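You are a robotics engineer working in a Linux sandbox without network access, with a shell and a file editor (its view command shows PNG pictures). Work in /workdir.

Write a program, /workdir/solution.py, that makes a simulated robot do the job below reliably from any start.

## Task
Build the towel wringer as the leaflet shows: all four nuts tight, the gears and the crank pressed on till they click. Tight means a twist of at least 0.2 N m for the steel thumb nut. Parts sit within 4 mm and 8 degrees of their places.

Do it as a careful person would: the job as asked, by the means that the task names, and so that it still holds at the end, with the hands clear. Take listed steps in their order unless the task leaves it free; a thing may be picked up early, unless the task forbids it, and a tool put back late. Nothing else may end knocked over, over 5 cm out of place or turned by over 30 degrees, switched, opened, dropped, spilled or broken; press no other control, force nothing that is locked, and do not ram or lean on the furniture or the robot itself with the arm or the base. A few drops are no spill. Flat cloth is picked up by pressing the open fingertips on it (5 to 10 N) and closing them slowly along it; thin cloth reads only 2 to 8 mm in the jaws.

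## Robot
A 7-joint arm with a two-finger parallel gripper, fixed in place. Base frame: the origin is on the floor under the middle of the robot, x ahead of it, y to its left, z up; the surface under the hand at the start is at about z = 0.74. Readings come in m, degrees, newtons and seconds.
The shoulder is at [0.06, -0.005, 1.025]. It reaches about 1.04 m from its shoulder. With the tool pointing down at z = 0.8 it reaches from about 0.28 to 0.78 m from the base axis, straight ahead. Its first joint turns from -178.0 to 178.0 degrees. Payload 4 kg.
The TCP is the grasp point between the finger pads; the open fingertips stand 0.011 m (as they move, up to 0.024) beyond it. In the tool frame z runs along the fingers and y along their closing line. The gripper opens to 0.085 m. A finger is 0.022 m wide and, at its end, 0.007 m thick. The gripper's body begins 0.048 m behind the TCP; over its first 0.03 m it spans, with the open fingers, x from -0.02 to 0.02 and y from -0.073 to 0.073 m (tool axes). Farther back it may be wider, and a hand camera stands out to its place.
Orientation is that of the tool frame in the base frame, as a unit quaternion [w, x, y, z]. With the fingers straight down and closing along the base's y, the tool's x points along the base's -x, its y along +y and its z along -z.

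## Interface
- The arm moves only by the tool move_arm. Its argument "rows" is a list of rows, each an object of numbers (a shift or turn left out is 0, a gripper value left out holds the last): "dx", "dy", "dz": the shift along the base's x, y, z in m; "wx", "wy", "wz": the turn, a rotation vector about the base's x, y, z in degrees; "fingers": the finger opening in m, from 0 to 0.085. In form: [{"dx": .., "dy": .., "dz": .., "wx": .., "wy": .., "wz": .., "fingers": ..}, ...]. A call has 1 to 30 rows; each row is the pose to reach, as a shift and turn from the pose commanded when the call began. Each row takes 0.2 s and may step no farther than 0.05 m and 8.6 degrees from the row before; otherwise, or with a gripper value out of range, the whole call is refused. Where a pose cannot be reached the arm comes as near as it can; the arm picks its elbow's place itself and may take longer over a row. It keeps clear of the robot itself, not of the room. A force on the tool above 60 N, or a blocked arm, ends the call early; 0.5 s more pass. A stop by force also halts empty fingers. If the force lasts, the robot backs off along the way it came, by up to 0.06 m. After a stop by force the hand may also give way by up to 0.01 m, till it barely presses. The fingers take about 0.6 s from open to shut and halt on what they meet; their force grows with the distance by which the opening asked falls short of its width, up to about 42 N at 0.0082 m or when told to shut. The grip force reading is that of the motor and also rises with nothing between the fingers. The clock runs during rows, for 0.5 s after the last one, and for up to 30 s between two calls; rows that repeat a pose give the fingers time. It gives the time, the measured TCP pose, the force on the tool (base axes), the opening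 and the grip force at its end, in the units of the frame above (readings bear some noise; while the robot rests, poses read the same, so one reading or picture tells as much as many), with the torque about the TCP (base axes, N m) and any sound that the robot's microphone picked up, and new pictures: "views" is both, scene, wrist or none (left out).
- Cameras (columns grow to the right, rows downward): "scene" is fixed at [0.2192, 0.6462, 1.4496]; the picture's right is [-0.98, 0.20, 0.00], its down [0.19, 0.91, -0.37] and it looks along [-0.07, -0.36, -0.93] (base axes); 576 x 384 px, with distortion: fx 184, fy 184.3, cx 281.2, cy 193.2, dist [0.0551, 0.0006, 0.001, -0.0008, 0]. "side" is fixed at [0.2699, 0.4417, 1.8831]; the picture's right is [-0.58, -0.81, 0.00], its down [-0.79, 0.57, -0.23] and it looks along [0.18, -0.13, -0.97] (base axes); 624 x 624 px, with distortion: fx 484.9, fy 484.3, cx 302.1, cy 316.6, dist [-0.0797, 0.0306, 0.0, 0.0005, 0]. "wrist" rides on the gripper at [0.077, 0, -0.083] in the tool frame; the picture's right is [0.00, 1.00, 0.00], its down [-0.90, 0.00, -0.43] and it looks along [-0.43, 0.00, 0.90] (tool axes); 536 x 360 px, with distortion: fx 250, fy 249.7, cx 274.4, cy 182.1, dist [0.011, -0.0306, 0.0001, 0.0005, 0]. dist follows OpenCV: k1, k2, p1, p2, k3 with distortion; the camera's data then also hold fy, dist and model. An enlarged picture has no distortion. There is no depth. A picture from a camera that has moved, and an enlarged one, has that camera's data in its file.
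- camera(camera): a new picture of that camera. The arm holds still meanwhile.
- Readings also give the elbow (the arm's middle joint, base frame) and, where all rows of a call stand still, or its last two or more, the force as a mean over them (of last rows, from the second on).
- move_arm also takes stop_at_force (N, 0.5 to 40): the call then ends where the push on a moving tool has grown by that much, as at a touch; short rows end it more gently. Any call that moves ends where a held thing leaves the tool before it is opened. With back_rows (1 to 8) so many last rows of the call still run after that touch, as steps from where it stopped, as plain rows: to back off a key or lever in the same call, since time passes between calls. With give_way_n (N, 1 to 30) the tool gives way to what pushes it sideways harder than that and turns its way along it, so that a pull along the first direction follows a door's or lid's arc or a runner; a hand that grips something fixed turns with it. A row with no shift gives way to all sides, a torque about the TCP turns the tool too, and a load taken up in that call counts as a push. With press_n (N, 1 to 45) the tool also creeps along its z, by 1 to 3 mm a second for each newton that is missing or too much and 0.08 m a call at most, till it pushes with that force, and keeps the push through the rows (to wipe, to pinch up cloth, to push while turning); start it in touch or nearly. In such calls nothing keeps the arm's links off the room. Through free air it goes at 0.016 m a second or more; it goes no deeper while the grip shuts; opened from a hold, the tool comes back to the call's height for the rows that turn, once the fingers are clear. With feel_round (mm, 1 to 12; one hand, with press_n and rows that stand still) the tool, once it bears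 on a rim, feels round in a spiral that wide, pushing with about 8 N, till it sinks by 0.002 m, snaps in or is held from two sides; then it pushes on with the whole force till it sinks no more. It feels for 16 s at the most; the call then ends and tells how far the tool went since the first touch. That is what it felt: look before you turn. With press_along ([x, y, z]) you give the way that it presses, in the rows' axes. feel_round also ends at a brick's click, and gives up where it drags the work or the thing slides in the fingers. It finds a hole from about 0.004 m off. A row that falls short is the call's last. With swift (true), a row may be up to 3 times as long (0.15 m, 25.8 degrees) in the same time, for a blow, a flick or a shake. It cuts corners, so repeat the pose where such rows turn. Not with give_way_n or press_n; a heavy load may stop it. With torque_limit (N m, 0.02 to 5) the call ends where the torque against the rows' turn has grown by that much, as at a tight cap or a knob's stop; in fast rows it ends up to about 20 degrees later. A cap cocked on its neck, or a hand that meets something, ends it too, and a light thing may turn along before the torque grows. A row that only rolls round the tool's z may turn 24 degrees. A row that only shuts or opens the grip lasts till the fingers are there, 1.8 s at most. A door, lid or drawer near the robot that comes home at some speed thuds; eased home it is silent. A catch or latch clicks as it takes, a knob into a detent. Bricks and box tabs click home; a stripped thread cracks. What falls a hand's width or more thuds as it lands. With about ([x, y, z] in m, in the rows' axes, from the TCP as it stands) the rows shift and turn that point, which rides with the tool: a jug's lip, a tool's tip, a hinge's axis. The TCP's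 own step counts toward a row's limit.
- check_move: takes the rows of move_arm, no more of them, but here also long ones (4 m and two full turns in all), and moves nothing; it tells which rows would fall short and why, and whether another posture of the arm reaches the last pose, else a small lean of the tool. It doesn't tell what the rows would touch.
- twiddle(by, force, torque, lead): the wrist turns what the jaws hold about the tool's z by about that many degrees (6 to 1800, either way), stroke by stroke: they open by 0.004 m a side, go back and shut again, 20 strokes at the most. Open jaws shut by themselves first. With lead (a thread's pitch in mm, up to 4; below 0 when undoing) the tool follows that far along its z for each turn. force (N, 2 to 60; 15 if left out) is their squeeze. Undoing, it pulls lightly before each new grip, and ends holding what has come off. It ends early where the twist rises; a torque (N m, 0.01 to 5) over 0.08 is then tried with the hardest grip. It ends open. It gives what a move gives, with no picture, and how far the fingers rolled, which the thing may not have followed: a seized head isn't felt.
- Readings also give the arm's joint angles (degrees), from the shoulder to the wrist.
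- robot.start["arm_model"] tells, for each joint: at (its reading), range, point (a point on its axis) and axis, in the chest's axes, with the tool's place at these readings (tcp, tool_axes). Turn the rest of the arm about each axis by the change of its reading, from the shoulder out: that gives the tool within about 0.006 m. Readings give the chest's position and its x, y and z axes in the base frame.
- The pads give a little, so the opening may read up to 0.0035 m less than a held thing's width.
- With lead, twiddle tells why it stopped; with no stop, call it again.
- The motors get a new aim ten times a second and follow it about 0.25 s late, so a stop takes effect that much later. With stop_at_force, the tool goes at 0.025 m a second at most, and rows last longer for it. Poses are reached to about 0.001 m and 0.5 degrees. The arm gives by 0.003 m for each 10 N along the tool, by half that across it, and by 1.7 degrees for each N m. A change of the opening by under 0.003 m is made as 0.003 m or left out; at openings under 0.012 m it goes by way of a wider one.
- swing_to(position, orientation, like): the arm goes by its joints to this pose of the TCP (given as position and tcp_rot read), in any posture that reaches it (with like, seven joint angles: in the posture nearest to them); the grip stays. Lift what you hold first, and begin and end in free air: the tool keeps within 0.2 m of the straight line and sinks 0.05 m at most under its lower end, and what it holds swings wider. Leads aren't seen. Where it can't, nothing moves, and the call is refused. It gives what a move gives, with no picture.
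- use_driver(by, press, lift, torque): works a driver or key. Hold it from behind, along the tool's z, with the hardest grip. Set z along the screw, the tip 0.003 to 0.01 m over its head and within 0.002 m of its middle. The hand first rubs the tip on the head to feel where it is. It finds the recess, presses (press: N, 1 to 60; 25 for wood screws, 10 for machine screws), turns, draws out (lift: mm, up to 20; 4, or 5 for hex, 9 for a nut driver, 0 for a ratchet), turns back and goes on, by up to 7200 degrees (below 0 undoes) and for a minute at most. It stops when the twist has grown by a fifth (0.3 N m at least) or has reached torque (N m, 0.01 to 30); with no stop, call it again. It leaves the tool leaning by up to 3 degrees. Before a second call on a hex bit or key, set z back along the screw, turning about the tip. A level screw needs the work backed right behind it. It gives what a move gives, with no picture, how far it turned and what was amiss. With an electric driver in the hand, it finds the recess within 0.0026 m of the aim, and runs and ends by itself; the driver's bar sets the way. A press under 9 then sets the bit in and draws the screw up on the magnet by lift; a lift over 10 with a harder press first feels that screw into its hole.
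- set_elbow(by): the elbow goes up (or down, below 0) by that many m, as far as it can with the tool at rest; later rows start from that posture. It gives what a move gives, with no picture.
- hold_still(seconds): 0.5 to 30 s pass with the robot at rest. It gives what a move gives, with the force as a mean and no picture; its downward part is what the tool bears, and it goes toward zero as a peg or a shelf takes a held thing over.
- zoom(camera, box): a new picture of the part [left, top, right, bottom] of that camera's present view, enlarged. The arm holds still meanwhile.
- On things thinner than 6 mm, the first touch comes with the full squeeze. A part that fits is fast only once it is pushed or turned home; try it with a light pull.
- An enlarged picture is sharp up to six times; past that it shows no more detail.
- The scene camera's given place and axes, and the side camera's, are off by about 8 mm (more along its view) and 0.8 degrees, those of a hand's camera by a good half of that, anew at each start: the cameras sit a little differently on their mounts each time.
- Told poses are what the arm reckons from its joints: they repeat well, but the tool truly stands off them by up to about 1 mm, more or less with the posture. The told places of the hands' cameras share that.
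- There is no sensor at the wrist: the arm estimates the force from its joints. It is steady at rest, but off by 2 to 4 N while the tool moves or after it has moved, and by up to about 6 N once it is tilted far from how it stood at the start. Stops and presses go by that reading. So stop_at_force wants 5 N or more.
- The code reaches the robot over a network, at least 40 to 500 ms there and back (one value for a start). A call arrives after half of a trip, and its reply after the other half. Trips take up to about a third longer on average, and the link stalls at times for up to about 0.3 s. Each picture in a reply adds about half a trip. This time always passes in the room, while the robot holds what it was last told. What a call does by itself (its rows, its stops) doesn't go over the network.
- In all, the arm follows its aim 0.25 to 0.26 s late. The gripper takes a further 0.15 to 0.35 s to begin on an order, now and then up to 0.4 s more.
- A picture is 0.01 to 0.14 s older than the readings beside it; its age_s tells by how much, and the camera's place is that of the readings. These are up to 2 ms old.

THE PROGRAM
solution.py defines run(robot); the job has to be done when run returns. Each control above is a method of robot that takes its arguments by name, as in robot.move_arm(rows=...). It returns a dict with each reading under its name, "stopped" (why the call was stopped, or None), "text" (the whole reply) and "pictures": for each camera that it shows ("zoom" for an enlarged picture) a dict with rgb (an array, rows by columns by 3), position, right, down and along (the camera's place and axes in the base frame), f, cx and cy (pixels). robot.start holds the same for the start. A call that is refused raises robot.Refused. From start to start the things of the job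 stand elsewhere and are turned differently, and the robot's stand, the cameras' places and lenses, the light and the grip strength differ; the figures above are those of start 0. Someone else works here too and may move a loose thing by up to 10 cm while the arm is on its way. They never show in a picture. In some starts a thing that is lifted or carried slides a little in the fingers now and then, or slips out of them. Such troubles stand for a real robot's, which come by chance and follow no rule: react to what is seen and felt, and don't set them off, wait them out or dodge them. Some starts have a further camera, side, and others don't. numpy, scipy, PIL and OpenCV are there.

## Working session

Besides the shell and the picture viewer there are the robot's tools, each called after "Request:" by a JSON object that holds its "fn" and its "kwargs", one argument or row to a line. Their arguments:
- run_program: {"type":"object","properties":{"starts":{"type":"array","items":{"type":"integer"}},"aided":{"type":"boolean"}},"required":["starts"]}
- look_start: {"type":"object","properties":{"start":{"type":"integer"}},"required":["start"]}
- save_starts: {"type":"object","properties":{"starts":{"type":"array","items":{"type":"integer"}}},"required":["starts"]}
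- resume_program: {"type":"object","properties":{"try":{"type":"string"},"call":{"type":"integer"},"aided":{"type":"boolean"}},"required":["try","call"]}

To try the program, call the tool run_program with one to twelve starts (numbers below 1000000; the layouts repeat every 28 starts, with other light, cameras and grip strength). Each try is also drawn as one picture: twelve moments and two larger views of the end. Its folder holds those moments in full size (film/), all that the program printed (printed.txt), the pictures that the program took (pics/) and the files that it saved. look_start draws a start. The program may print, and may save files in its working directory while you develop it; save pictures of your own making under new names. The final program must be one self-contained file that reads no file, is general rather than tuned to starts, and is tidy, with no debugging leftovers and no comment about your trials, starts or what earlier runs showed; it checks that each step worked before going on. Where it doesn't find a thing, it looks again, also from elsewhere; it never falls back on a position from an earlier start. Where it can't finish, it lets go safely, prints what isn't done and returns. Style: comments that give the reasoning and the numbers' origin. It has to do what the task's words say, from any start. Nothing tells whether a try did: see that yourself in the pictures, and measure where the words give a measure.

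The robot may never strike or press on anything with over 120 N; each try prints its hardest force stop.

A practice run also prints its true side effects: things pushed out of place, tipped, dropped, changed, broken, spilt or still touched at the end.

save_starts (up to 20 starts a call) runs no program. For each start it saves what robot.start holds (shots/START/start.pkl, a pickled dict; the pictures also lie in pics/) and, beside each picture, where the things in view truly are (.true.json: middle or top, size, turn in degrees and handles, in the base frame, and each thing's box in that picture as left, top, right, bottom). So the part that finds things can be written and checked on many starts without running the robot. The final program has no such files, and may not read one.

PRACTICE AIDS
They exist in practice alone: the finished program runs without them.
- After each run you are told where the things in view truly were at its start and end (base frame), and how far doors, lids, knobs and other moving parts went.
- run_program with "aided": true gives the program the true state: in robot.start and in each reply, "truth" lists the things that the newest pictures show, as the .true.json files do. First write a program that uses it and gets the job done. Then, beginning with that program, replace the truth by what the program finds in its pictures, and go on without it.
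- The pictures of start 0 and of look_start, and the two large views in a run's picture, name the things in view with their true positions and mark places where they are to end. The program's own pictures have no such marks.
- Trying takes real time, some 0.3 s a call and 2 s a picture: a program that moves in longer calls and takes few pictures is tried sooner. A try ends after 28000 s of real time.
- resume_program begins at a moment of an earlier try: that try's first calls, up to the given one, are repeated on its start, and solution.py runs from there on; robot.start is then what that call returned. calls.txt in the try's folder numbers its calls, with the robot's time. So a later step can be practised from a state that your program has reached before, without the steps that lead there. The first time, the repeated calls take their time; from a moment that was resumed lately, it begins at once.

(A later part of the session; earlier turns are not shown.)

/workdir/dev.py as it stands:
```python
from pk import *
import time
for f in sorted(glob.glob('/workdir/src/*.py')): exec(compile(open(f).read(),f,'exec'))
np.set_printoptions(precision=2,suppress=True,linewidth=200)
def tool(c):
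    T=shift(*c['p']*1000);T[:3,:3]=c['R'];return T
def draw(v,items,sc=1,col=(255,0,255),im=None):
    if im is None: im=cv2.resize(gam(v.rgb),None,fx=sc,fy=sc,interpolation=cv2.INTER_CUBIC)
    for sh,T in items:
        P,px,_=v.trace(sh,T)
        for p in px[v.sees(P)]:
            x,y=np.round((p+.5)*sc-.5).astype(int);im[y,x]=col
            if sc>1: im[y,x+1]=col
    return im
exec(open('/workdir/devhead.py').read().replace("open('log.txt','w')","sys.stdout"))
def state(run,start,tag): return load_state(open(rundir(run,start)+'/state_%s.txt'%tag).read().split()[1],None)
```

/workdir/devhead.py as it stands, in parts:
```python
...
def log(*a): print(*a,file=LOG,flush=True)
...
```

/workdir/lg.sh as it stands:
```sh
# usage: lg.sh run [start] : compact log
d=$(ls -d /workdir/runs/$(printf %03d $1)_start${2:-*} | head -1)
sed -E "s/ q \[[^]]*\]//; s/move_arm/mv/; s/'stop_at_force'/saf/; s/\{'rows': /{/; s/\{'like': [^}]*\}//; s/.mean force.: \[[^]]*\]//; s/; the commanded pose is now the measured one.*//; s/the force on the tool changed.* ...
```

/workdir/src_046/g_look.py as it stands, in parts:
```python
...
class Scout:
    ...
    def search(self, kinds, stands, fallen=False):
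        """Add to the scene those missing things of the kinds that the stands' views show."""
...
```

```bash
cd /workdir; cat > t.py <<'EOF'
exec(open('dev.py').read())
import re
def q_of(l):
    m=re.search(r' q (\[[^]]*\])',l);return np.array(eval(m.group(1)),float) if m else None
R=[]
for d in sorted(glob.glob('runs/04*_start*')):
    if not os.path.exists(d+'/log.txt'):continue
    q0=None
    for k,l in enumerate(open(d+'/log.txt')):
        if 'swing_to' in l and l.startswith('  #') and q_of(l) is not None:
            like=np.array(eval(re.search(r"'like': (\[[^]]*\])",l).group(1)));q=q_of(l)
            R.append((np.abs(q-like).max(),d[5:],k+1,like.round().tolist(),q.tolist()))
R.sort(reverse=True)
for r in R[:8]:print(r)
print(np.percentile([r[0] for r in R],[50,90,99]))
EOF
python t.py;  W=150 sh lg.sh 48 153 | sed -n 1020,1415p | grep -vE "^ #[0-9]+ (mv|swing_to|zoom|camera)|^route" | awk '/^candidate/{c++; if(c>6) {skip=1; last=$0; next}} /^close_up/&&skip{l2=$0; next} {if(skip) print "... "c" candidates; "last"\n"l2; skip=0; print}' | head -70
```

```text
(np.float64(125.41999999999999), '044_start120', 1318, [-25.0, 52.0, 0.0, 75.0, -62.0, 101.0, 132.0], [7.0, 12.0, -3.0, 101.0, 2.0, 77.0, 7.0])
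(np.float64(61.13), '042_start87', 624, [-17.0, 42.0, 0.0, 56.0, 0.0, 83.0, 55.0], [-40.0, 18.0, 0.0, 95.0, 0.0, 67.0, -6.0])
(np.float64(56.44), '048_start156', 1078, [20.0, 49.0, 0.0, 40.0, -0.0, 92.0, 4.0], [-11.0, 36.0, -1.0, 96.0, 1.0, 47.0, 16.0])
(np.float64(53.99), '044_start117', 619, [64.0, 49.0, 0.0, 36.0, 0.0, 95.0, -39.0], [30.0, 16.0, -1.0, 90.0, 0.0, 74.0, -80.0])
(np.float64(37.48), '048_start161', 1236, [33.0, 40.0, 5.0, 94.0, -2.0, 58.0, -121.0], [25.0, 27.0, 11.0, 110.0, -39.0, 35.0, -110.0])
(np.float64(34.03), '042_start110', 275, [23.0, 26.0, 0.0, 78.0, -0.0, 76.0, -25.0], [-11.0, 12.0, -1.0, 98.0, 0.0, 71.0, -39.0])
(np.float64(33.91), '042_start87', 743, [-8.0, 22.0, 0.0, 83.0, -0.0, 74.0, 6.0], [-42.0, 31.0, 1.0, 68.0, 0.0, 80.0, -16.0])
(np.float64(28.479999999999997), '048_start162', 1072, [-4.0, 55.0, -1.0, 62.0, -3.0, 66.0, -34.0], [-5.0, 68.0, 1.0, 34.0, -14.0, 85.0, -57.0])
[1.03 3.   4.29]
close_up thumb nut [452.38 175.19 739.96] [ 0.2 0.01 -0. ] [ 0. -0. -0.] 0.76 0.96
feel [ 0. 0. -35.] left 0.1
close_up thumb nut [452.26 175.1 739.96] [-0.12 -0.09 -0. ] [ 0. -0. -0.] 0.77 0.00
gripped thumb nut 24.0 [-0.28 -0.17 0.48]
feel [0. 0. 8.] left -2.5
TROUBLE a move through free air ended early (stopped in row 1: the held thing left the tool
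candidate thumb nut 0.73 [446.68 189.68 747.46]
close_up thumb nut [446.5 189.95 739.96] [-0.17 0.27 -0. ] [-0. -0. 0.] 0.77 0.97
close_up thumb nut [446.88 189.57 739.96] [ 0.37 -0.39 0. ] [ 0. -0. 0.] 0.65 0.96
lie [0.65 0.65 0.65 0.65 0.65 0.65 0.65 0.65] 0.5952846182134066 [ 0. -0. 1. 739.96]
take thumb nut 0.3 [446.87 189.57 747.46] [ 0. 0. 28.41] [ 0. 0. -1.] 14.0 0
close_up thumb nut [446.82 189.9 739.96] [-0.05 0.33 -0. ] [-0. -0. 0.] 0.76 0.93
feel [ 0. 0. -35.] left 0.0
close_up thumb nut [446.85 190.08 739.96] [0.03 0.18 0. ] [-0. -0. -0.] 0.79 0.00
gripped thumb nut 25.6 [0.76 0.41 0.48]
feel [0. 0. 8.] left 0.1
TROUBLE the fingers read 16 mm, not 26
candidate thumb nut 0.44 [443.39 206.49 752.36]
close_up thumb nut [441.23 199.09 752.36] [-1.41 0.06 -0. ] [ 0. -0. 0.4] 0.52 0.97
close_up thumb nut [441.07 198.87 752.36] [-0.15 -0.22 0. ] [-0. 0. 1.71] 0.48 0.96
lie [0.48 0.44 0.43 0.3 0.3 0.3 0.3 0.3 ] 0.4266929166434166 [ -1. -0. -0. 752.36]
candidate thumb nut 0.43 [439.23 205.59 752.36]
close_up thumb nut [436.79 200.33 752.36] [ 1.51 1.12 -0. ] [ 0. -0. -2.83] 0.32 0.97
close_up thumb nut [436.76 200.3 752.36] [-0.02 -0.03 -0. ] [ 0. -0. -0.11] 0.28 0.96
lie [0.47 0.31 0.29 0.29 0.29 0.29 0.29 0.29] 0.22550968310731534 [ -1. 0. -0. 752.36]
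candidate thumb nut 0.41 [274.85 128.74 752.36]
close_up thumb nut [279.85 124.18 752.36] [ 0.17 1.18 -0. ] [ 0. 0. -4.99] 0.22 0.99
candidate thumb nut 0.38 [-47.11 225.19 752.36]
close_up thumb nut [-43.89 218.72 752.36] [ 1.21 0.76 -0. ] [-0. -0. 1.54] 0.18 0.93
candidate thumb nut 0.38 [161.38 222.29 752.36]
close_up thumb nut [161.34 216.56 752.36] [-0.2 1.77 0. ] [-0. 0. -1.47] 0.25 0.96
close_up thumb nut [161.31 216.59 752.36] [-0.03 0.03 0. ] [-0. 0. 0.] 0.14 0.97
... 9 candidates; candidate thumb nut 0.31 [-31.21 229.7 752.36]
close_up thumb nut [-26.47 222.87 752.36] [1.6 0.31 0. ] [-0. -0. -0.03] 0.26 0.95
lie [0.3 0.26 0.21 0.13 0.12 0.11 0.1 0.1 ] 0.21277877602387424 [ -1. 0. 0. 752.36]
... 10 candidates; candidate thumb nut 0.30 [281.13 128.35 752.36]
close_up thumb nut [286.41 123.59 752.36] [1.21 0.14 0. ] [0. 0. 0.26] 0.26 1.00
lie [0.28 0.27 0.23 0.21 0.14 0.14 0.14 0.14] 0.2111289718684755 [ -1. -0. -0. 752.36]
... 14 candidates; candidate thumb nut 0.27 [311.92 40.27 752.36]
close_up thumb nut [315.85 32.38 752.36] [0.1 0.04 0. ] [ 0. 0. -0.01] 0.24 0.97
lie [0.24 0.24 0.19 0.08 0.08 0.08 0.08 0.08] 0.18825104960658884 [ -1. 0. 0. 752.36]
... 24 candidates; candidate thumb nut 0.44 [746.3 -21.58 764.66]
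close_up thumb nut [743.17 -26.41 761.12] [ 3.05 -0.57 -4.17] [ 1.02 -0.86 1.94] 0.27 0.99
lie [0.31 0.31 0.26 0.25 0.25 0.25 0.25 0.25] 0.21936818912054562 [ -1. 0. 0. 752.36]
... 25 candidates; candidate thumb nut 0.43 [244.42 599.58 773.88]
close_up thumb nut [238.94 593.92 772.87] [ 0. 0.05 -0.06] [-0.01 0.02 -0.03] 0.22 0.87
lie [0.17 0.17 0.16 0.16 0.15 0.09 0.09 0.09] 0.16921683291457545 [ -1. 0. 0.01 772.87]
... 26 candidates; candidate thumb nut 0.39 [252.37 590.43 762.73]
close_up thumb nut [244.94 586.56 761.96] [-1.02 1.23 -1.01] [-0.04 0.05 -0.02] 0.23 0.95
lie [0.21 0.2 0.2 0.19 0.19 0.19 0.19 0.18] 0.17976943437989423 [ -1. 0. 0. 752.36]
... 27 candidates; candidate thumb nut 0.37 [225.34 622.64 766.19]
close_up thumb nut [220.23 617.77 764.74] [ 0.48 0.25 -0.87] [-1.62 1.99 -0.27] 0.19 0.69
lie [0.25 0.24 0.24 0.15 0.14 0.11 0.1 0.09] 0.14192929807586846 [ -1. 0. 0. 752.36]
... 28 candidates; candidate thumb nut 0.36 [232.37 613.97 777.98]
close_up thumb nut [227.76 607.15 784.72] [-0.05 0.06 0.31] [ 0.03 -0.04 -0.02] 0.25 0.68
lie [0.2] 0.19870092884229001 [ -1. 0. -0. 784.72]
... 29 candidates; candidate thumb nut 0.35 [227.43 546.33 767.09]
close_up thumb nut [213.05 544.25 758.91] [-3.78 2.15 -8.13] [ 0.11 -0.3 -0.17] 0.29 0.87
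lie [0.27 0.27 0.26 0.26 0.25 0.24 0.24 0.24] 0.2353410480780212 [ -1. 0. 0. 752.36]
... 30 candidates; candidate thumb nut 0.35 [760.14 196.8 763.36]
close_up thumb nut [751.93 193.84 763.92] [-0.59 1.08 -1.92] [ 0.44 -0.39 -0.02] 0.18 0.96
lie [0.19 0.18 0.17 0.16 0.14 0.13 0.11 0.11] 0.1348911045153151 [ -1. -0. 0. 752.36]
... 31 candidates; candidate thumb nut 0.32 [751.34 -21.58 764.11]
close_up thumb nut [753.73 -27.15 765.23] [-0.39 0.38 0.01] [ 1.32 0.45 -0.47] 0.24 0.95
lie [0.31 0.27 0.27 0.25 0.24 0.24 0.22 0.22] 0.18803891891615326 [ -1. -0. -0. 752.36]
... 33 candidates; candidate thumb nut 0.28 [731.98 -25.03 758.01]
close_up thumb nut [723.84 -27.01 755.33] [-2.12 -0.43 0.08] [ 1.55 -2.5 -1.04] 0.23 0.99
lie [0.2 0.18 0.17 0.17 0.17 0.17 0.17 0.17] 0.17967831879139184 [ -1. 0. 0. 752.36]
... 36 candidates; candidate thumb nut 0.22 [216.29 633.97 762.61]
close_up thumb nut [211.53 628. 764.15] [ 0.5 -0.28 1.28] [-1.47 1.8 -0.3 ] 0.20 0.72
```

```bash
cd /workdir && ls && wc -l src/*.py && cat mk.sh fin.sh ev.sh lg.sh dry.sh ed.py
```

```text
ba.py
base0.py
body.py
cal.py
cands.py
d1.txt
d2.txt
dev.py
devhead.py
dry
dry.py
dry.sh
dry_all.txt
dry_all_old.txt
ed.py
ev.sh
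fin.sh
fitframe.py
fitparts.py
holds.py
insp.py
lay.py
lg.sh
log.txt
ls_truth.py
m.jpg
m1.jpg
m56_1.npy
m56_2.npy
mk.sh
mont.py
pics
pk.py
rbody.py
res.py
runs
scores.py
shots
solution.py
src
src_034
src_042
src_046
start0
t.py
t2.py
top.py
top0.jpg
top1.jpg
topv.py
   184 src/a_geom.py
   247 src/b_view.py
   269 src/c_parts.py
   208 src/d_arm.py
   132 src/e_scene.py
   316 src/f_grasp.py
   411 src/g_look.py
   169 src/h_work.py
   459 src/i_build.py
  2395 total
cd /workdir; cat src/*.py devhead.py body.py > solution.py
cd /workdir; cat src/*.py | grep -vE '^ +log\(' > solution.py; python -c "compile(open('solution.py').read(),'s','exec')"; wc -l solution.py; awk 'length>100' solution.py; grep -nE '[^.]\blog\(' solution.py
# usage: ev.sh run : events per start
for d in /workdir/runs/$(printf %03d $1)_start*; do echo "#### $(basename $d) $(grep -c SLID $d/log.txt) slid"; awk '/^== checkpoint/{last=$3} /^take /{n=$2" "$3} /TROUBLE|NOT SEATED|SLID|FELT|ALL DONE|Error|^slide|frame again|crack|thud|left the tool|missing \[.+\]|REFUSED/{l=$0; gsub(/ +/," ",l); if(l~/left the tool/) l=$1" "$2" LEFT THE TOOL"; if(l~/REFUSED/) l=$1" "$2" REFUSED"; if($0~/thud/) l=l" THUD"; if($0~/crack/) l=$1" CRACK"; print "  "NR" >"last" ("n") "substr(l,1,120)}' $d/log.txt; done
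# usage: lg.sh run [start] : compact log
d=$(ls -d /workdir/runs/$(printf %03d $1)_start${2:-*} | head -1)
sed -E "s/ q \[[^]]*\]//; s/move_arm/mv/; s/'stop_at_force'/saf/; s/\{'rows': /{/; s/\{'like': [^}]*\}//; s/.mean force.: \[[^]]*\]//; s/; the commanded pose is now the measured one.*//; s/the force on the tool changed.*/touch/; s/ +/ /g" $d/log.txt | cut -c1-${W:-200}
cd /workdir; export OMP_NUM_THREADS=1 OPENBLAS_NUM_THREADS=1
L=${*:-$(seq 0 27)}
echo $L | tr ' ' '\n' | xargs -P 2 -I{} sh -c 'python dry.py {} > dry/{}.out 2>&1'
for n in $L; do cat dry/$n.out; done
def sub(f,*pairs):
    p='/workdir/src/'+f if not f.startswith('/') else f
    import glob
    p=glob.glob(p+'*')[0];s=open(p).read()
    for a,b in zip(pairs[::2],pairs[1::2]):
        if isinstance(a,tuple):
            i=s.index(a[0]);j=s.index(a[1],i) if a[1] else len(s);s=s[:i]+b+s[j:]
        else:
            assert s.count(a)==1,(s.count(a),a);s=s.replace(a,b)
    open(p,'w').write(s)
```

```bash
cd /workdir && cat src/d_arm.py
```

```text
# ---------------------------------------------------------------------------------------------
# The arm and the hand.
# ---------------------------------------------------------------------------------------------

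# The lengths follow from robot.start["arm_model"]; the limits are its ranges less a reserve.
SHOULDER = np.array([60.0, 0.0, 1025.0])
UPPER_ARM, OFFSET, FOREARM, WRIST_TO_TCP = 420.8, 11.8, 314.3, 309.5
LINKS = (0 * Z, UPPER_ARM * Z - OFFSET * Y, OFFSET * Y, FOREARM * Z, 0 * Z, WRIST_TO_TCP * Z, 0 * Z)
JOINT_AXES = (Z, Y, -Z, Y, -Z, Y, -Z)
JOINT_LIMITS = np.array([93, 120, 170, 140, 167, 112, 167])     # the first: short of the mast
STRAIGHTEST_ELBOW = 12
STEEPEST_UPPER_ARM = 6      # upright, the first and third joints wander against each other

# The hand camera's nominal pose in the tool frame, for choosing where to look from.
CAMERA = from_axes(Y, (-0.903, 0, -0.429), (-0.429, 0, 0.903), (77, 0, -83))
FINGERS_DOWN = turn(180 * X)
WIDE_OPEN = 85


class Trouble(Exception):
    """A step did not work out; the message tells what was seen or felt."""


def fingertip(opening):
    """How far the fingertips stand beyond the TCP: they swing on links 57 mm long."""
    return 24 - 57.15 * (0.9945 - np.sqrt(1 - ((opening / 2 - 6) / 57.15) ** 2))


@lru_cache(maxsize=None)
def finger_shape(opening):
    tip, half = fingertip(opening), opening / 2
    return Shape([*mirrored((-11, 11), (half, half + 7.5), (tip - 38, tip)),
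                  *mirrored((-8, 8), (half + 7, half + 15), (tip - 38, tip - 6)),
                  *mirrored((-14, 14), (half + 1, half + 32), (tip - 64, tip - 36)),
                  *mirrored((-20, 20), (0.6 * half, 62 + 0.13 * opening), (-110, tip - 59)),
                  slab(20, 40, -110, -68)], step=5)


# The gripping faces of the open fingers, as the camera shows them.
PAD_FACES = Shape(mirrored((-11, 11), (42.85, 42.9), (-26.5, 10.9)), step=1)

# The gripper's base, the wrist, and the camera housings on it.
WRIST_SHAPE = Shape([*lathe((-90, 39), (-135, 39), (-135, 48), (-360, 48)),
                     Box((38, 100), (-13, 13), (-130, -80)), Box((38, 80), (-47, 47), (-176, -137)),
                     Box((-58, -37), (-20, 20), (-136, -80))], step=10)


def chain(joints):
    """The pose before each joint, and last the tool's."""
    poses = [shift(*SHOULDER)]
    for angle, axis, link in zip(joints, JOINT_AXES, LINKS):
        poses.append(poses[-1] @ turn(angle * axis) @ shift(*link))
    return poses[:-1] + [poses[-1] @ turn(180 * Z)]


def tool_pose(joints):
    return chain(joints)[-1]


def pose_error(joints, offsets):
    """What takes a told pose to the true one, if the joints stand offsets past their readings."""
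    return tool_pose(joints + offsets) @ inv(tool_pose(joints))


def allowed(joints):
    # Bent the other way, the wrist is kept near straight: getting farther takes a wide sweep.
    return (np.all(np.abs(joints) <= JOINT_LIMITS) and joints[1] > STEEPEST_UPPER_ARM
            and joints[5] > -45)


def posture(pose, bend=1):
    """Joint angles for a tool pose, elbow up and wrist bent to the side bend; None if none."""
    wrist = pose[:3, 3] - WRIST_TO_TCP * pose[:3, 2] - SHOULDER
    cos = (wrist @ wrist - UPPER_ARM ** 2 - FOREARM ** 2) / (2 * UPPER_ARM * FOREARM)
    if abs(cos) > np.cos(np.radians(STRAIGHTEST_ELBOW)):
        return None
    bearing, elbow = heading(wrist), np.degrees(np.arccos(cos))
    shoulder = (heading((wrist[2], norm(wrist[:2])))
                - heading((UPPER_ARM + FOREARM * cos, FOREARM * np.sqrt(1 - cos ** 2))))
    rest = (turn(bearing * Z) @ turn((shoulder + elbow) * Y))[:3, :3].T @ pose[:3, :3]
    joints = np.array([bearing, shoulder, 0, elbow, -heading(bend * rest[:, 2]),
                       bend * angle_between(rest[:, 2], Z), heading(bend * rest[2])])
    return joints if allowed(joints) else None


def strain(joints):
    """How awkward a posture is: near a limit, with a stretched elbow or a straight wrist."""
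    return (np.sum((joints / JOINT_LIMITS) ** 8) + max(0, 1.6 - joints[3] / 25)
            + max(0, 3 - abs(joints[5]) / 8) + 3 * (joints[5] < 0))


def best_posture(pose):
    """The posture with the wrist bent the usual way, else the other one, else None."""
    usual = posture(pose)
    return posture(pose, -1) if usual is None else usual


def follows(joints, poses):
    """Whether the arm gets from a posture (or None) through near poses with no joint leaping."""
    for pose in poses if joints is not None else ():
        before, joints = joints, posture(pose, np.sign(joints[5]) or 1)
        if joints is None or np.abs(joints - before).max() > 50:
            return False
    return joints is not None


def between(start, end, step, turn_step=8.0):
    """Poses evenly spaced on the straight way after start, up to end."""
    move, rotvec = end[:3, 3] - start[:3, 3], rotvec_of(end @ inv(start))
    count = max(1, int(np.ceil(max(norm(move) / step, norm(rotvec) / turn_step))))
    return [shift(*move * k / count) @ turn(rotvec * k / count, start[:3, 3]) @ start
            for k in range(1, count + 1)]


def sweep(start, end):
    """Postures 2.5 degrees apart on the line in the joints from start to end."""
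    return np.linspace(start, end, 2 + int(np.abs(end - start).max() / 2.5))


class Arm:
    """The robot's calls, in mm and poses.

    Rows count from the pose last commanded, which is not told, and round which the arm scatters
    by 0.3 mm. It is kept in aim: taken from the reading where the robot has set it itself, and
    then bettered by the mean of further readings.
    """

    def __init__(self, robot):
        self.robot, self.reply = robot, robot.start
        self.offsets = np.zeros(7)      # by how much the joints truly stand beyond their readings
        self.aim, self.readings = self.pose, 1
        self.clicked = False            # whether a click has been heard since this was last reset

    @property
    def error(self):
        return pose_error(self.joints, self.offsets)

    @property
    def pose(self):
        pose = shift(*1000 * np.array(self.reply["position"]))
        pose[:3, :3] = Rotation.from_quat(np.roll(self.reply["tcp_rot"], -1)).as_matrix()
        return self.error @ pose

    @property
    def joints(self):
        return np.array(self.reply["joint angles"])

    @property
    def opening(self):
        return 1000 * self.reply["width"]

    def call(self, name, **arguments):
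        """Make a call that moves the arm; gives why it was stopped, or None."""
        try:
            self.reply = getattr(self.robot, name)(**arguments)
        except self.robot.Refused as refusal:
            raise Trouble(f"{name} was refused: {refusal}") from None
        self.aim, self.readings = self.pose, 1
        self.clicked |= any(word in str(self.reply.get("heard")) for word in ("snap", "click"))
        return self.reply["stopped"]

    def trim(self):
        """Count the last reading toward aim; the tool must stand free."""
        self.readings = min(self.readings + 1, 4)
        miss = np.r_[(self.pose - self.aim)[:3, 3], rotvec_of(self.pose @ inv(self.aim))]
        miss /= self.readings
        self.aim = shift(*miss[:3]) @ turn(miss[3:], self.aim[:3, 3]) @ self.aim

    def follow(self, poses, opening=None, **options):
        for done in range(0, len(poses), 30):
            start, *part = inv(self.error) @ [self.aim, *poses[done:done + 30]]     # as told
            rows, readings = [], self.readings
            for pose in part:
                values = np.r_[(pose - start)[:3, 3] / 1000, rotvec_of(pose @ inv(start))]
                rows.append(dict(zip(("dx", "dy", "dz", "wx", "wy", "wz"), values.tolist())))
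                if opening is not None:
                    rows[-1]["fingers"] = float(min(opening, WIDE_OPEN)) / 1000
            if self.call("move_arm", rows=rows, **options):
                break
            if set(options) <= {"stop_at_force", "torque_limit"}:
                self.aim, self.readings = self.error @ part[-1], readings
        return self.reply["stopped"]

    def move(self, pose, step=30, turn_step=8.0, **options):
        """Go straight to a pose, step mm a row; the last row is doubled to let the arm settle."""
        return self.follow(between(self.aim, pose, step, turn_step) + [pose], **options)

    def grip(self, opening):
        self.follow([self.aim], opening)

    def swing(self, joints):
        """Go to a posture on a line in the joints."""
        poses = [tool_pose(step) for step in sweep(self.joints, joints)]
        # swing_to keeps to that line only where the tool neither strays nor dips much on it.
        stray = np.array([pose[:3, 3] for pose in poses])
        stray -= np.linspace(stray[0], stray[-1], len(stray))
        if norm(stray, axis=1).max() > 150 or stray[:, 2].min() < -35:
            return self.swing((self.joints + joints) / 2) or self.swing(joints)
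        quaternion = np.roll(Rotation.from_matrix(poses[-1][:3, :3]).as_quat(), 1)
        try:
            return self.call("swing_to", position=(poses[-1][:3, 3] / 1000).tolist(),
                             orientation=quaternion.tolist(), like=joints.tolist())
        except Trouble:
            # Rows take the tool the same way, but leave the elbow's place to the arm.
            return self.follow([pose for start, end in zip([self.aim] + poses[1:], poses[1:])
                                for pose in between(start, end, 30)] + poses[-1:])
```

```bash
cd /workdir && cat src/e_scene.py
```

```text
# ---------------------------------------------------------------------------------------------
# What stands where, and the ways between.
# ---------------------------------------------------------------------------------------------

class Thing:
    """One part of the kit, where it is believed to be."""

    def __init__(self, kind, pose):
        self.kind, self.pose = kind, pose
        self.built_in = None        # its pose in the frame's axes, once it is there
        self.barred = []            # tool poses on the way to which the hand met something

    @property
    def centre(self):
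        return apply(self.pose, self.kind.shape.centre)

    @property
    def body(self):
        return self.kind.shape, self.pose

    def bars(self, tool):
        return any(norm(rotvec_of(tool @ inv(other))) < 25 and norm((tool - other)[:3, 3]) < 14
                   for other in self.barred)


def gap(bodies, others, enough=30.0):
    """The least distance between two lists of (shape, pose), up to enough."""
    for one, two in itertools.product(bodies, others):
        apart = norm(apply(one[1], one[0].centre) - apply(two[1], two[0].centre))
        if apart < one[0].radius + two[0].radius + max(enough, 0):
            for (shape, pose), (other, other_pose) in ((one, two), (two, one)):
                points = apply(inv(pose) @ other_pose, other.feelers)
                near = np.all(np.abs(points - shape.centre) < shape.half + max(enough, 0), axis=1)
                if near.any():
                    enough = min(enough, shape.distance(points[near]).min())
    return enough


def depth_in(outline, points):
    """How far inside a convex outline on the table each point is."""
    return -np.max(points[:, :2] @ outline.equations[:, :2].T + outline.equations[:, 2], axis=1)


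def hand_bodies(pose, opening):
    return [(finger_shape(round(opening)), pose), (WRIST_SHAPE, pose)]


def around_shoulder(bearing, radius, height):
    return apply(turn(bearing * Z), (radius, 0, height)) + SHOULDER * (1, 1, 0)


def from_shoulder(point):
    """A point's bearing and level distance from the shoulder."""
    return heading(point - SHOULDER), norm((point - SHOULDER)[:2])


def looking(eye, target, roll=0):
    """The tool pose for a look from eye at target; unrolled, the camera is on the far side."""
    along = unit(target - eye)
    right = unit(np.cross(np.cross(along, np.cross(eye - SHOULDER, Z)), along))
    return from_axes(right, np.cross(along, right), along, eye) @ turn(roll * Z) @ inv(CAMERA)


def raised(pose, height, bend, aside):
    """Postures for a pose taken to a height: straight up first, then by up to aside mm off that."""
    out = unit((apply(pose, -WRIST_TO_TCP * Z) - SHOULDER) * (1, 1, 0))
    ways = [0 * out, -10 * out] + [far * apply(turn(angle * Z), out) for far in (25, 50, 90, 150)
                                   for angle in (180, 0, 135, -135, 90, -90) if far <= aside]
    for way in ways if height > pose[2, 3] else ways[:1]:
        joints = posture(shift(*way[:2], max(0, height - pose[2, 3])) @ pose, bend)
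        if joints is not None:
            yield joints


class Scene:
    """The table and all that is known to be on it."""

    def __init__(self):
        self.table = 740.0      # as told; measured once the frame is found
        self.things = []
        # (shape, pose) of the robot's column, and later of the racks and of the leaflet's prop
        self.fixtures = [(Shape(lathe((-285, 120), (150, 120)), step=20), shift(*SHOULDER))]
        self.frame = None
        self.extent = None      # the outline of where the kit lay at first
        self.bounds = None      # the outline that the hand keeps within, for fear of walls

    def fence(self):
        centres = np.array([thing.centre for thing in self.things])
        self.extent = ConvexHull(np.vstack([ring(at, Z, 1, np.inf)[0] for at in centres])[:, :2])
        self.bounds = ConvexHull(np.vstack([ring(SHOULDER, Z, 420, 50)[0]] + [
            ring(at, Z, 160, 50)[0] for at in centres])[:, :2])

    def of(self, kind):
        return [thing for thing in self.things if thing.kind is kind]

    def loose(self, kind):
        return [thing for thing in self.of(kind) if thing.built_in is None]

    def bodies(self, *left_out):
        return [thing.body for thing in self.things if thing not in left_out]

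    def obstacles(self, *left_out):
        return self.bodies(*left_out) + self.fixtures

    def move(self, thing, pose):
        thing.pose = pose
        for other in self.things:
            if thing is self.frame and other.built_in is not None:
                other.pose = pose @ other.built_in

    def admits(self, thing):
        """Whether a new thing's place is not taken by a known one."""
        if thing.kind is LEAFLET and (self.frame.centre - thing.centre) @ thing.pose[:3, 2] < 0:
            return False        # it faces the work
        others = self.bodies() + self.fixtures * (thing.kind not in FIXTURES)
        return (gap([thing.body], others, 1) > -2
                and all(norm(thing.centre - other.centre) > 12 for other in self.things))

    def screens(self, thing, pose, tool):
        """Whether other things hide much of a thing at a pose from the camera on the tool."""
        eye, points = apply(tool, CAMERA[:3, 3]), apply(pose, thing.kind.rough.points)
        return np.mean(np.any([shape.hides(apply(inv(at), eye), apply(inv(at), points), 1.0)
                               for shape, at in self.bodies(thing)], axis=0)) > 0.4

    def room(self, bodies, *left_out, enough=30.0):
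        """How far some bodies keep from the table and from all on it, up to enough."""
        corners = np.vstack([apply(pose, shape.corners) for shape, pose in bodies])
        if self.bounds:
            enough = min(enough, depth_in(self.bounds, corners).min())
        return gap(bodies, self.obstacles(*left_out), min(enough, corners[:, 2].min() - self.table))
```

```bash
cd /workdir && cat src/g_look.py
```

```text
# ---------------------------------------------------------------------------------------------
# Getting about and finding things.
# ---------------------------------------------------------------------------------------------

BUMP = 15                               # N; well over the drift of the force reading
BERTH = 18                              # mm that a fast move keeps from all things
FAINT = 0.22                            # edge support under which a thing is surely not there
PLAIN = 0.55                            # edge support that leaves no doubt


def calibrate(pose, sights, pad_sights):
    """The camera's mount, the frame's pose and the joints' offsets, from views round the frame.

    sights are (view of the frame, joint angles); they fix the mount's shift to about 1 mm. That
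    shift counts against the fingers, so pad_sights, (view of their pads, told tool pose), then get
    the greater weight.
    """
    # The mount is said to be off by about 5 mm (more along the view) and 0.5 degrees, and the
    # tool by up to 1 mm, which is 0.1 degrees at a joint.
    doubt = np.array([6, 6, 12, 0.6, 0.6, 0.6, 20, 20, 0.3, 0.01, 0.01, 5] + 7 * [0.1])

    def unpack(unknowns):
        mount, offsets = motion(unknowns[:6]), unknowns[12:]
        for view, joints in sights:
            view.pose = pose_error(joints, offsets) @ view.told @ mount
        for view, _ in pad_sights:
            view.pose = view.told @ mount
        return mount, pose @ motion(unknowns[6:12]), offsets

    def refine(unknowns, reaches, pads):
        for reach in reaches:
            frame, matches, rates = unpack(unknowns)[1], [], []
            for view, joints in sights:
                for match in matches_of([view], FRAME.shape, frame, reach):
                    matches.append(match)
                    rates.append(np.column_stack(
                        [-match.rates(view.pose), match.rates(pose @ shift(*unknowns[6:9]))]
                        + [-match.rates(at)[:, 3:] @ axis
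                           for at, axis in zip(chain(joints), JOINT_AXES)]))
            for view, tool in pads:
                for match in 4 * matches_of([view], PAD_FACES, tool, reach / 2):
                    matches.append(match)
                    rates.append(np.pad(-match.rates(view.pose), ((0, 0), (0, 13))))
            unknowns = unknowns + settle(matches, rates, doubt, unknowns)
        return sum(match.support().mean() for match in matches), unknowns

    _, rough = refine(np.zeros(19), (16, 12, 8, 6, 4, 3, 2, 1.5), [])
    # The pads have several edges close together, so they are fitted from several sides.
    return unpack(max((refine(rough + np.pad(nudge, (0, 16)), (3, 2, 1.5, 1, 1, 1), pad_sights)
                       for nudge in 1.5 * np.array([0 * X, X, -X, Y, -Y])), key=first)[1])


def places_near(point, asides):
    """(bearing, radius) of overviews that show a point from so many degrees aside."""
    bearing, radius = from_shoulder(point)
    return [(bearing + aside, np.clip(radius - 40, 400, 720)) for aside in asides]


class Scout:
    """Moves the hand through free air, and keeps the scene up to date with the hand's camera."""

    def __init__(self, robot):
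        self.robot, self.arm, self.scene = robot, Arm(robot), Scene()
        self.held, self.hold = None, None       # the thing in the fingers, and its pose there
        self.mount = np.eye(4)
        picture = robot.camera(camera="wrist")["pictures"]["wrist"]
        self.white = table_colour([picture["rgb"]])
        self.lens = View(picture, self.white)
        self.camera = inv(self.arm.pose) @ self.lens.told

    def load(self, pose):
        return [(self.held.kind.shape, pose @ self.hold)] if self.held else []

    def clearance(self, pose, enough):
        """How far the hand and its load keep from all else at a pose, up to enough."""
        return self.scene.room(hand_bodies(pose, self.arm.opening) + self.load(pose), self.held,
                               enough=enough)

    def passable(self, poses, margin):
        return all(self.clearance(pose, margin) >= margin for pose in poses)

    def sweeps_free(self, *postures, margin=BERTH):
        return all(self.passable(map(tool_pose, sweep(*leg)), margin)
                   for leg in zip(postures, postures[1:]))

    def open_to(self, opening):
        if not self.held and abs(opening - self.arm.opening) > 1.5:
            self.arm.grip(opening)

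    def above(self, pose, joints, height, aside, spare, margin=BERTH):
        """A posture like joints at a height, with a free straight way to a pose; None if none.

        The way keeps spare mm from all things, or else about as much as the pose itself does.
        """
        tightest = self.clearance(pose, spare) - 1
        for option in raised(pose, height, np.sign(joints[5]) or 1, aside):
            way = between(pose, tool_pose(option), 6)
            # The wrist's two rolls may trade against each other, but neither can go round.
            if (np.abs(option - joints).max() < 120 and self.passable(way[-1:], margin)
                    and self.passable(way, tightest)):
                return option
        return None

    def detour(self, starts, ends):
        """Postures from one of starts to one of ends: free ways grow from both till two meet."""
        dice = np.random.default_rng(0)
        trees = [[[joints] for joints in roots] for roots in (starts, ends)]
        for count in range(900 if starts and ends else 0):
            # Short ways with few stops get their chance first.
            spread = min(0.3 + count / 200, 1.2) * np.array([10, 15, 0, 20, 30, 25, 40])
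            short = [[way for way in tree if len(way) <= 1 + count / 250] for tree in trees]
            ways = [some[dice.integers(len(some))] for some in short]
            via = dice.dirichlet((2, 2)) @ [way[-1] for way in ways] + dice.normal(0, spread)
            if allowed(via) and via[3] > STRAIGHTEST_ELBOW:
                free = [self.sweeps_free(via, way[-1]) for way in ways]
                if all(free):
                    return [*ways[0], via, *ways[1][::-1]]
                for tree, way in itertools.compress(zip(trees, ways), free):
                    tree.append(way + [via])
        raise Trouble("there is no free way")

    def route(self, goal, joints):
        """Postures, from above the tool to above a pose, between which the arm can swing freely."""
        arm = self.arm
        for aside, spare in ((25, 6), (150, 10), (25, 2), (150, 2)):
            ups, overs = [], []
            for height in self.scene.table + np.arange(70, 440, 30):
                for options, end in ((ups, (arm.aim, arm.joints)), (overs, (goal, joints))):
                    option = self.above(*end, height, aside, spare)
                    options += [] if option is None else [option]
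                if ups and overs and self.sweeps_free(ups[-1], overs[-1]):
                    return ups[-1], overs[-1]
        if overs and not ups:
            # The arm is in a posture of its own choosing, and has to swing out of that.
            for _ in range(8):
                if self.clearance(arm.aim, 70) < 70:
                    self.ease(shift(z=30) @ arm.aim)
            ups = [arm.joints]
        return self.detour(ups, overs)

    def travel(self, goal):
        """Go up, over and down to a pose, no higher than the things on the way ask for."""
        arm, joints = self.arm, best_posture(goal)
        if joints is None:
            raise Trouble("a pose is out of reach")
        if np.abs(joints - arm.joints).max() < 30:
            if self.passable(between(arm.aim, goal, 12), 60):
                return self.freely(arm.move(goal))
            if self.passable(between(arm.aim, goal, 12), 3):
                return self.ease(goal)
        up, *onward = self.route(goal, joints)
        log("route", len(onward), tool_pose(up)[2, 3] - self.scene.table)
        if norm((tool_pose(up) - arm.aim)[:3, 3]) > 2:
            self.freely(arm.move(tool_pose(up), 20))
        # Where the elbow has wandered it is set right first, for which the hand may have to rise.
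        for _ in range(4):
            if any(self.sweeps_free(arm.joints, end, margin=BERTH - 6) for end in (onward[0], up)):
                break
            arm.move(shift(z=30) @ arm.aim, 15)
        if not self.sweeps_free(arm.joints, onward[0], margin=BERTH - 6):
            onward.insert(0, up)
        for joints in onward:
            self.freely(arm.swing(joints))
        if norm((goal - arm.aim)[:3, 3]) > 2:
            self.ease(goal)

    def ease(self, goal):
        """Go straight to a pose near things, slowly enough to stop at an unforeseen touch."""
        start = self.arm.aim
        stopped = self.arm.move(goal, 15, stop_at_force=BUMP)
        # The stop goes by the growth of the force, so a push could build up over short moves.
        if stopped or norm(self.arm.reply["wrist_force"]) > BUMP + 3:
            self.arm.move(between(self.arm.aim, start, 15)[0], 5)
            self.freely(stopped or "the hand bears on something")
        self.arm.trim()

    @staticmethod
    def freely(stopped):
        if stopped:
            raise Trouble(f"a move through free air ended early ({stopped})")

    def pixel_of(self, point):
        self.lens.pose = self.arm.pose @ self.camera @ self.mount
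        self.lens.hand = hand_bodies(self.arm.pose, self.arm.opening)[:1]
        return self.lens.project(point)

    def picture(self, target=None, radius=0):
        """A new view; with a target, enlarged to radius mm round it (six times at most)."""
        if target is None:
            picture = self.robot.camera(camera="wrist")["pictures"]["wrist"]
        else:
            middle, size = self.pixel_of(target), self.lens.size
            half = np.minimum(max(30, radius * self.lens.scale(target)) * size / size[1], size / 2)
            middle = np.clip(middle, half, size - half)
            box = np.r_[middle - half, middle + half].tolist()
            picture = self.robot.zoom(camera="wrist", box=box)["pictures"]["zoom"]
        view = View(picture, self.white, self.mount, self.arm.error)
        view.hand = hand_bodies(self.arm.pose, self.arm.opening)[:1]
        return view

    def past(self, views, *left_out):
        """The views, knowing that all things but those left out may hide something."""
        for view in views:
            view.blockers = self.scene.bodies(*left_out)
        return views

    def overview(self, bearing, radius):
        """A look at the table from 440 mm above it, where the hand clears all that stands there."""
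        table = self.scene.table
        eye = around_shoulder(np.clip(bearing, -88, 88), 410 + 0.29 * radius, table + 440)
        return looking(eye, around_shoulder(bearing, radius, table))

    def spot_frame(self):
        """The frame's rough pose. The more of the table has been seen, the less proof it takes."""
        guesses, pictures, rest = [], [], shift(z=self.scene.table)
        for bearing, enough in ((25, 0.55), (60, 0.3), (-10, 0.2), (-45, 0.12), (-75, 0.12)):
            self.freely(self.arm.swing(posture(self.overview(bearing, 520))))
            view = self.picture()
            pictures.append(view.rgb)
            view.white = self.white = table_colour(pictures)
            guesses += [(score * likeness([view], FRAME, pose), pose)
                        for score, pose in scan(view, FRAME, rest)]
            score, pose = max(guesses, key=first, default=(0, None))
            log("frame", score)
            if score > enough:
                return pose
        raise Trouble("the frame is not to be seen")

    def upright_views(self, pose):
        """Enlarged views of both uprights of a frame at a pose."""
        return [self.picture(apply(pose, (s * UPRIGHT_X, 0, 120)), 95) for s in SIDES]

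    def find_frame(self):
        """Find the frame, and calibrate the camera, the joints and the table's height on it."""
        arm, scene = self.arm, self.scene
        arm.grip(WIDE_OPEN)
        pose = self.spot_frame()
        middle = apply(pose, 110 * Z)
        bearing, radius = from_shoulder(middle)
        sights, pad_sights = [], []
        # Looks from both sides give depth; rolled ones tell the mount's errors from the frame's.
        for aside, nearer, roll in ((24, 90, 0), (0, 80, 75), (0, 30, 0), (-24, 90, 0),
                                    (0, 80, -75)):
            eyes = [around_shoulder(bearing + share * aside, max(420, radius - nearer) + out,
                                    scene.table + 420)
                    for share in (1, 0.7, 0.4) for out in (0, 30, 60, 90)]
            postures = (posture(looking(eye, middle, share * roll))
                        for share in (1, 0.6) for eye in eyes)
            joints = next((joints for joints in postures if joints is not None), None)
            if joints is not None:
                self.freely(arm.swing(joints))
                pads = self.picture(apply(arm.pose, -8 * Z), 40)
                pads.hand = []
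                pad_sights.append((pads, inv(arm.error) @ arm.pose))
                sights += [(view, arm.joints) for view in self.upright_views(pose)]
        self.mount, pose, arm.offsets = calibrate(pose, sights, pad_sights)
        arm.aim, views = arm.pose, list(map(first, sights))
        pose, support = fit(views, FRAME.shape, pose, (1, 1, 0.1, 0.02, 0.02, 1), (1,))
        log("mount", self.mount[:3, 3], rotvec_of(self.mount), pose[:3, 3], heading(pose[:, 0]), support, len(views), self.arm.offsets)
        if support < FRAME.sure:
            raise Trouble("the frame does not look as expected")
        scene.table, scene.frame = pose[2, 3], Thing(FRAME, pose)
        scene.things.append(scene.frame)

    def close_up(self, thing, views=(), doubt=ON_TABLE, reaches=(5, 3, 2, 1.2, 0.8, 0.8)):
        """Fit a thing in a new enlarged view and the given ones: its pose, score and all views."""
        kind = thing.kind
        views = self.past([*views, self.picture(thing.centre, kind.shape.radius + 6)], thing)
        # A wide search can take a chamfer's one edge for its other, so it has to do clearly better.
        narrow, wide = (fit(views, kind.shape, thing.pose, np.maximum(doubt, kind.wobble), some)
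                        for some in (reaches[-3:], reaches))
        pose, support = wide if wide[1] > narrow[1] + 0.04 else narrow
        log("close_up", kind.name, pose[:3, 3], (pose - thing.pose)[:3, 3], rotvec_of(pose @ inv(thing.pose)), "%.2f %.2f" % (support, likeness(views, kind, pose)))
        return pose, support, views

    def lie_of(self, thing, views, support):
        """The best of all the ways in which a fallen thing may lie there: its support and pose."""
        scene, kind, reaches = self.scene, thing.kind, (6, 4, 3, 2, 1.2, 0.8)
        options, askew = [(support - 0.05, thing.pose)], []
        level = turn(heading(thing.pose[:, 0]) * Z)
        for rest, yaw in itertools.product(kind.rests, range(0, 360, 30)):
            flat = shift(z=scene.table) @ turn(yaw * Z) @ level @ rest
            way = thing.centre - apply(flat, kind.shape.centre)
            if way[2] < 15:
                options.append(fit(views, kind.shape, shift(*way[:2]) @ flat,
                                   np.maximum(ON_TABLE, kind.wobble), reaches)[::-1])
            askew.append(shift(*way) @ flat)
        # With one edge up on something, its middle is nearer the camera on the same line of sight.
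        sight = np.mean([view.eye for view in views], axis=0) - thing.centre
        for axis, angle in itertools.product(level[:3, :2].T, (6, -6, 16, -16, 28, -28, 42, -42)):
            tilted = turn(angle * axis, thing.centre) @ thing.pose
            rise = kind.foot(thing.pose) - kind.foot(tilted)
            askew += [shift(*sight * rise / sight[2]) @ tilted] * int(rise < 25)
        for pose, support in (fit(views, kind.shape, guess, ASKEW, reaches) for guess in askew):
            # Askew it must lean on something, and fit better than so loose a fit does anyway.
            body = [(kind.shape, pose)]
            if (gap(body, scene.obstacles()) < 3
                    and min(gap(body, scene.bodies()), kind.foot(pose) - scene.table) > -2):
                options.append((support - 0.06, pose))
        log("lie", np.array(sorted(map(first, options))[::-1][:8]), options[0][0], max(options, key=first)[1][2])
        return max(options, key=first)

    def confirm(self, thing, stands, doubt, fallen):
        """Refine and score a guess in an enlarged view from the best stand; from two if it fell."""
        def shown(view):
            return view.sees(apply(thing.pose, thing.kind.shape.corners), 10).mean()

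        def merit(stand):
            return (shown(stand[1]) - norm(stand[1].eye - thing.centre) / 1500
                    + 0.03 * (norm((stand[0] - self.arm.pose)[:3, 3]) < 5))

        views, chosen = [], sorted(stands, key=merit, reverse=True)[:1 + fallen]
        for stand, _ in chosen:
            if norm((stand - self.arm.pose)[:3, 3]) > 5:
                self.travel(stand)
            thing.pose, support, views = self.close_up(thing, views, doubt)
            if support < FAINT:
                return 0
        whole = sum(shown(view) > 0.8 for _, view in chosen)
        if fallen and support > thing.kind.sure - 0.1 and whole < 2:
            # In one view alone, or at a picture's rim, the edges of other things can pass for it.
            for place in places_near(thing.centre, (14, -14)):
                if self.look_from([place]):
                    thing.pose, support, views = self.close_up(thing, views, doubt)
        if fallen:
            support, thing.pose = self.lie_of(thing, views, support)
        if thing.kind is GEAR:
            self.tell_sides(thing, views)
        if thing.kind in SHAFT_ENDS and not self.tell_ends(thing):
            return 0
        return support * min(1, likeness(views, thing.kind, thing.pose) / 0.3)

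    def tell_ends(self, roller):
        """Set a roller's pose the right way round; tells whether its ends clearly differ."""
        end, ways = SHAFT_ENDS[roller.kind], [roller.pose, roller.pose @ turn(180 * X)]
        supports = [fit([self.picture(apply(way, end.centre), 30)], end, way, [0.3] * 6, (1,))[1]
                    for way in ways]
        log("ends", np.array(supports))
        roller.pose = ways[int(np.argmax(supports))]
        return np.ptp(supports) > 0.1

    def tell_sides(self, gear, views):
        """Set a gear's pose the right way round."""
        shown, hidden = sorted((gear.pose, gear.pose @ OVERTURNED),
                               key=lambda way: (views[-1].eye - gear.centre) @ way[:3, 2])
        # The chamfer's edge has a support of 0.3 and more, the plain side less than 0.1.
        support = fit(self.past(views, gear), CHAMFER, shown, [0.01] * 6, (1,))[1]
        log("chamfer", support)
        gear.pose = shown if support > 0.19 else hidden

    def guesses(self, kind, stands, fallen):
        """(hint, pose, doubt) of where a kind may lie: on the table, then on top of things."""
        scene, views = self.scene, [view for _, view in stands]
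        rests = [shift(z=scene.table) @ rest for rest in kind.laid + kind.rests * fallen]
        for hint, pose in candidates(self.past(views), kind, rests):
            yield hint, pose, ON_TABLE
        if fallen:
            rests = [shift(z=scene.table + ledge) @ rest for ledge in LEDGES for rest in kind.rests]
            # Nothing stays on the largest bodies, which are the leaflet and the robot's column.
            props = [body for body in scene.obstacles() if body[0].radius < 200]
            for hint, pose in candidates(self.past(views), kind, rests, props):
                yield hint, pose, ASKEW

    def search(self, kinds, stands, fallen=False):
        """Add to the scene those missing things of the kinds that the stands' views show."""
        scene = self.scene
        for kind in self.missing(kinds):
            tried, certain = [], kind.sure + 0.1
            for hint, pose, doubt in self.guesses(kind, stands, fallen):
                thing = Thing(kind, pose)
                near = [score for score, other in tried if norm(thing.centre - other.centre) < 15]
                if hint > 0.15 and len(near) < 2 and sum(near) < certain and scene.admits(thing):
                    log("candidate", kind.name, "%.2f" % hint, thing.centre)
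                    score = hint if kind is LEAFLET else self.confirm(thing, stands, doubt, fallen)
                    tried.append((score, thing))
                if len(scene.of(kind)) + sum(score > certain for score, _ in tried) >= kind.count:
                    break
            for score, thing in sorted(tried, key=first, reverse=True):
                if score > kind.sure and len(scene.of(kind)) < kind.count and scene.admits(thing):
                    scene.things.append(thing)
                    if kind in FIXTURES and not fallen:
                        scene.fixtures.append((FIXTURES[kind], thing.pose))

    def look_from(self, places):
        """The stands (tool pose, view) of overviews at those (bearing, radius) that are free."""
        stands = []
        for pose in itertools.starmap(self.overview, places):
            if posture(pose) is not None and self.passable([pose], BERTH):
                self.travel(pose)
                self.open_to(WIDE_OPEN)
                view = self.picture()
                view.hand += self.load(self.arm.pose)
                stands.append((self.arm.pose, view))
        return stands

    def missing(self, kinds=KINDS):
        return [kind for kind in kinds if len(self.scene.of(kind)) < kind.count]

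    def survey(self, kinds=KINDS, fallen=False):
        """Look over the whole table for what is missing, then again from farther out."""
        bearing, _ = from_shoulder(self.scene.frame.centre)
        rounds = ([(aside, 420) for aside in (-66, -44, -22, 0, 22, 44)]
                  + [(aside, 700) for aside in (32, 10, -12, -36)],
                  [(aside, 620) for aside in (-55, -25, 0, 20)]
                  + [(aside, 350) for aside in (33, 11, -11, -33, -55)])
        for places in rounds:
            if self.missing(kinds):
                stands = self.look_from([(bearing + aside, out) for aside, out in places])
                self.search(kinds, stands, fallen)
```

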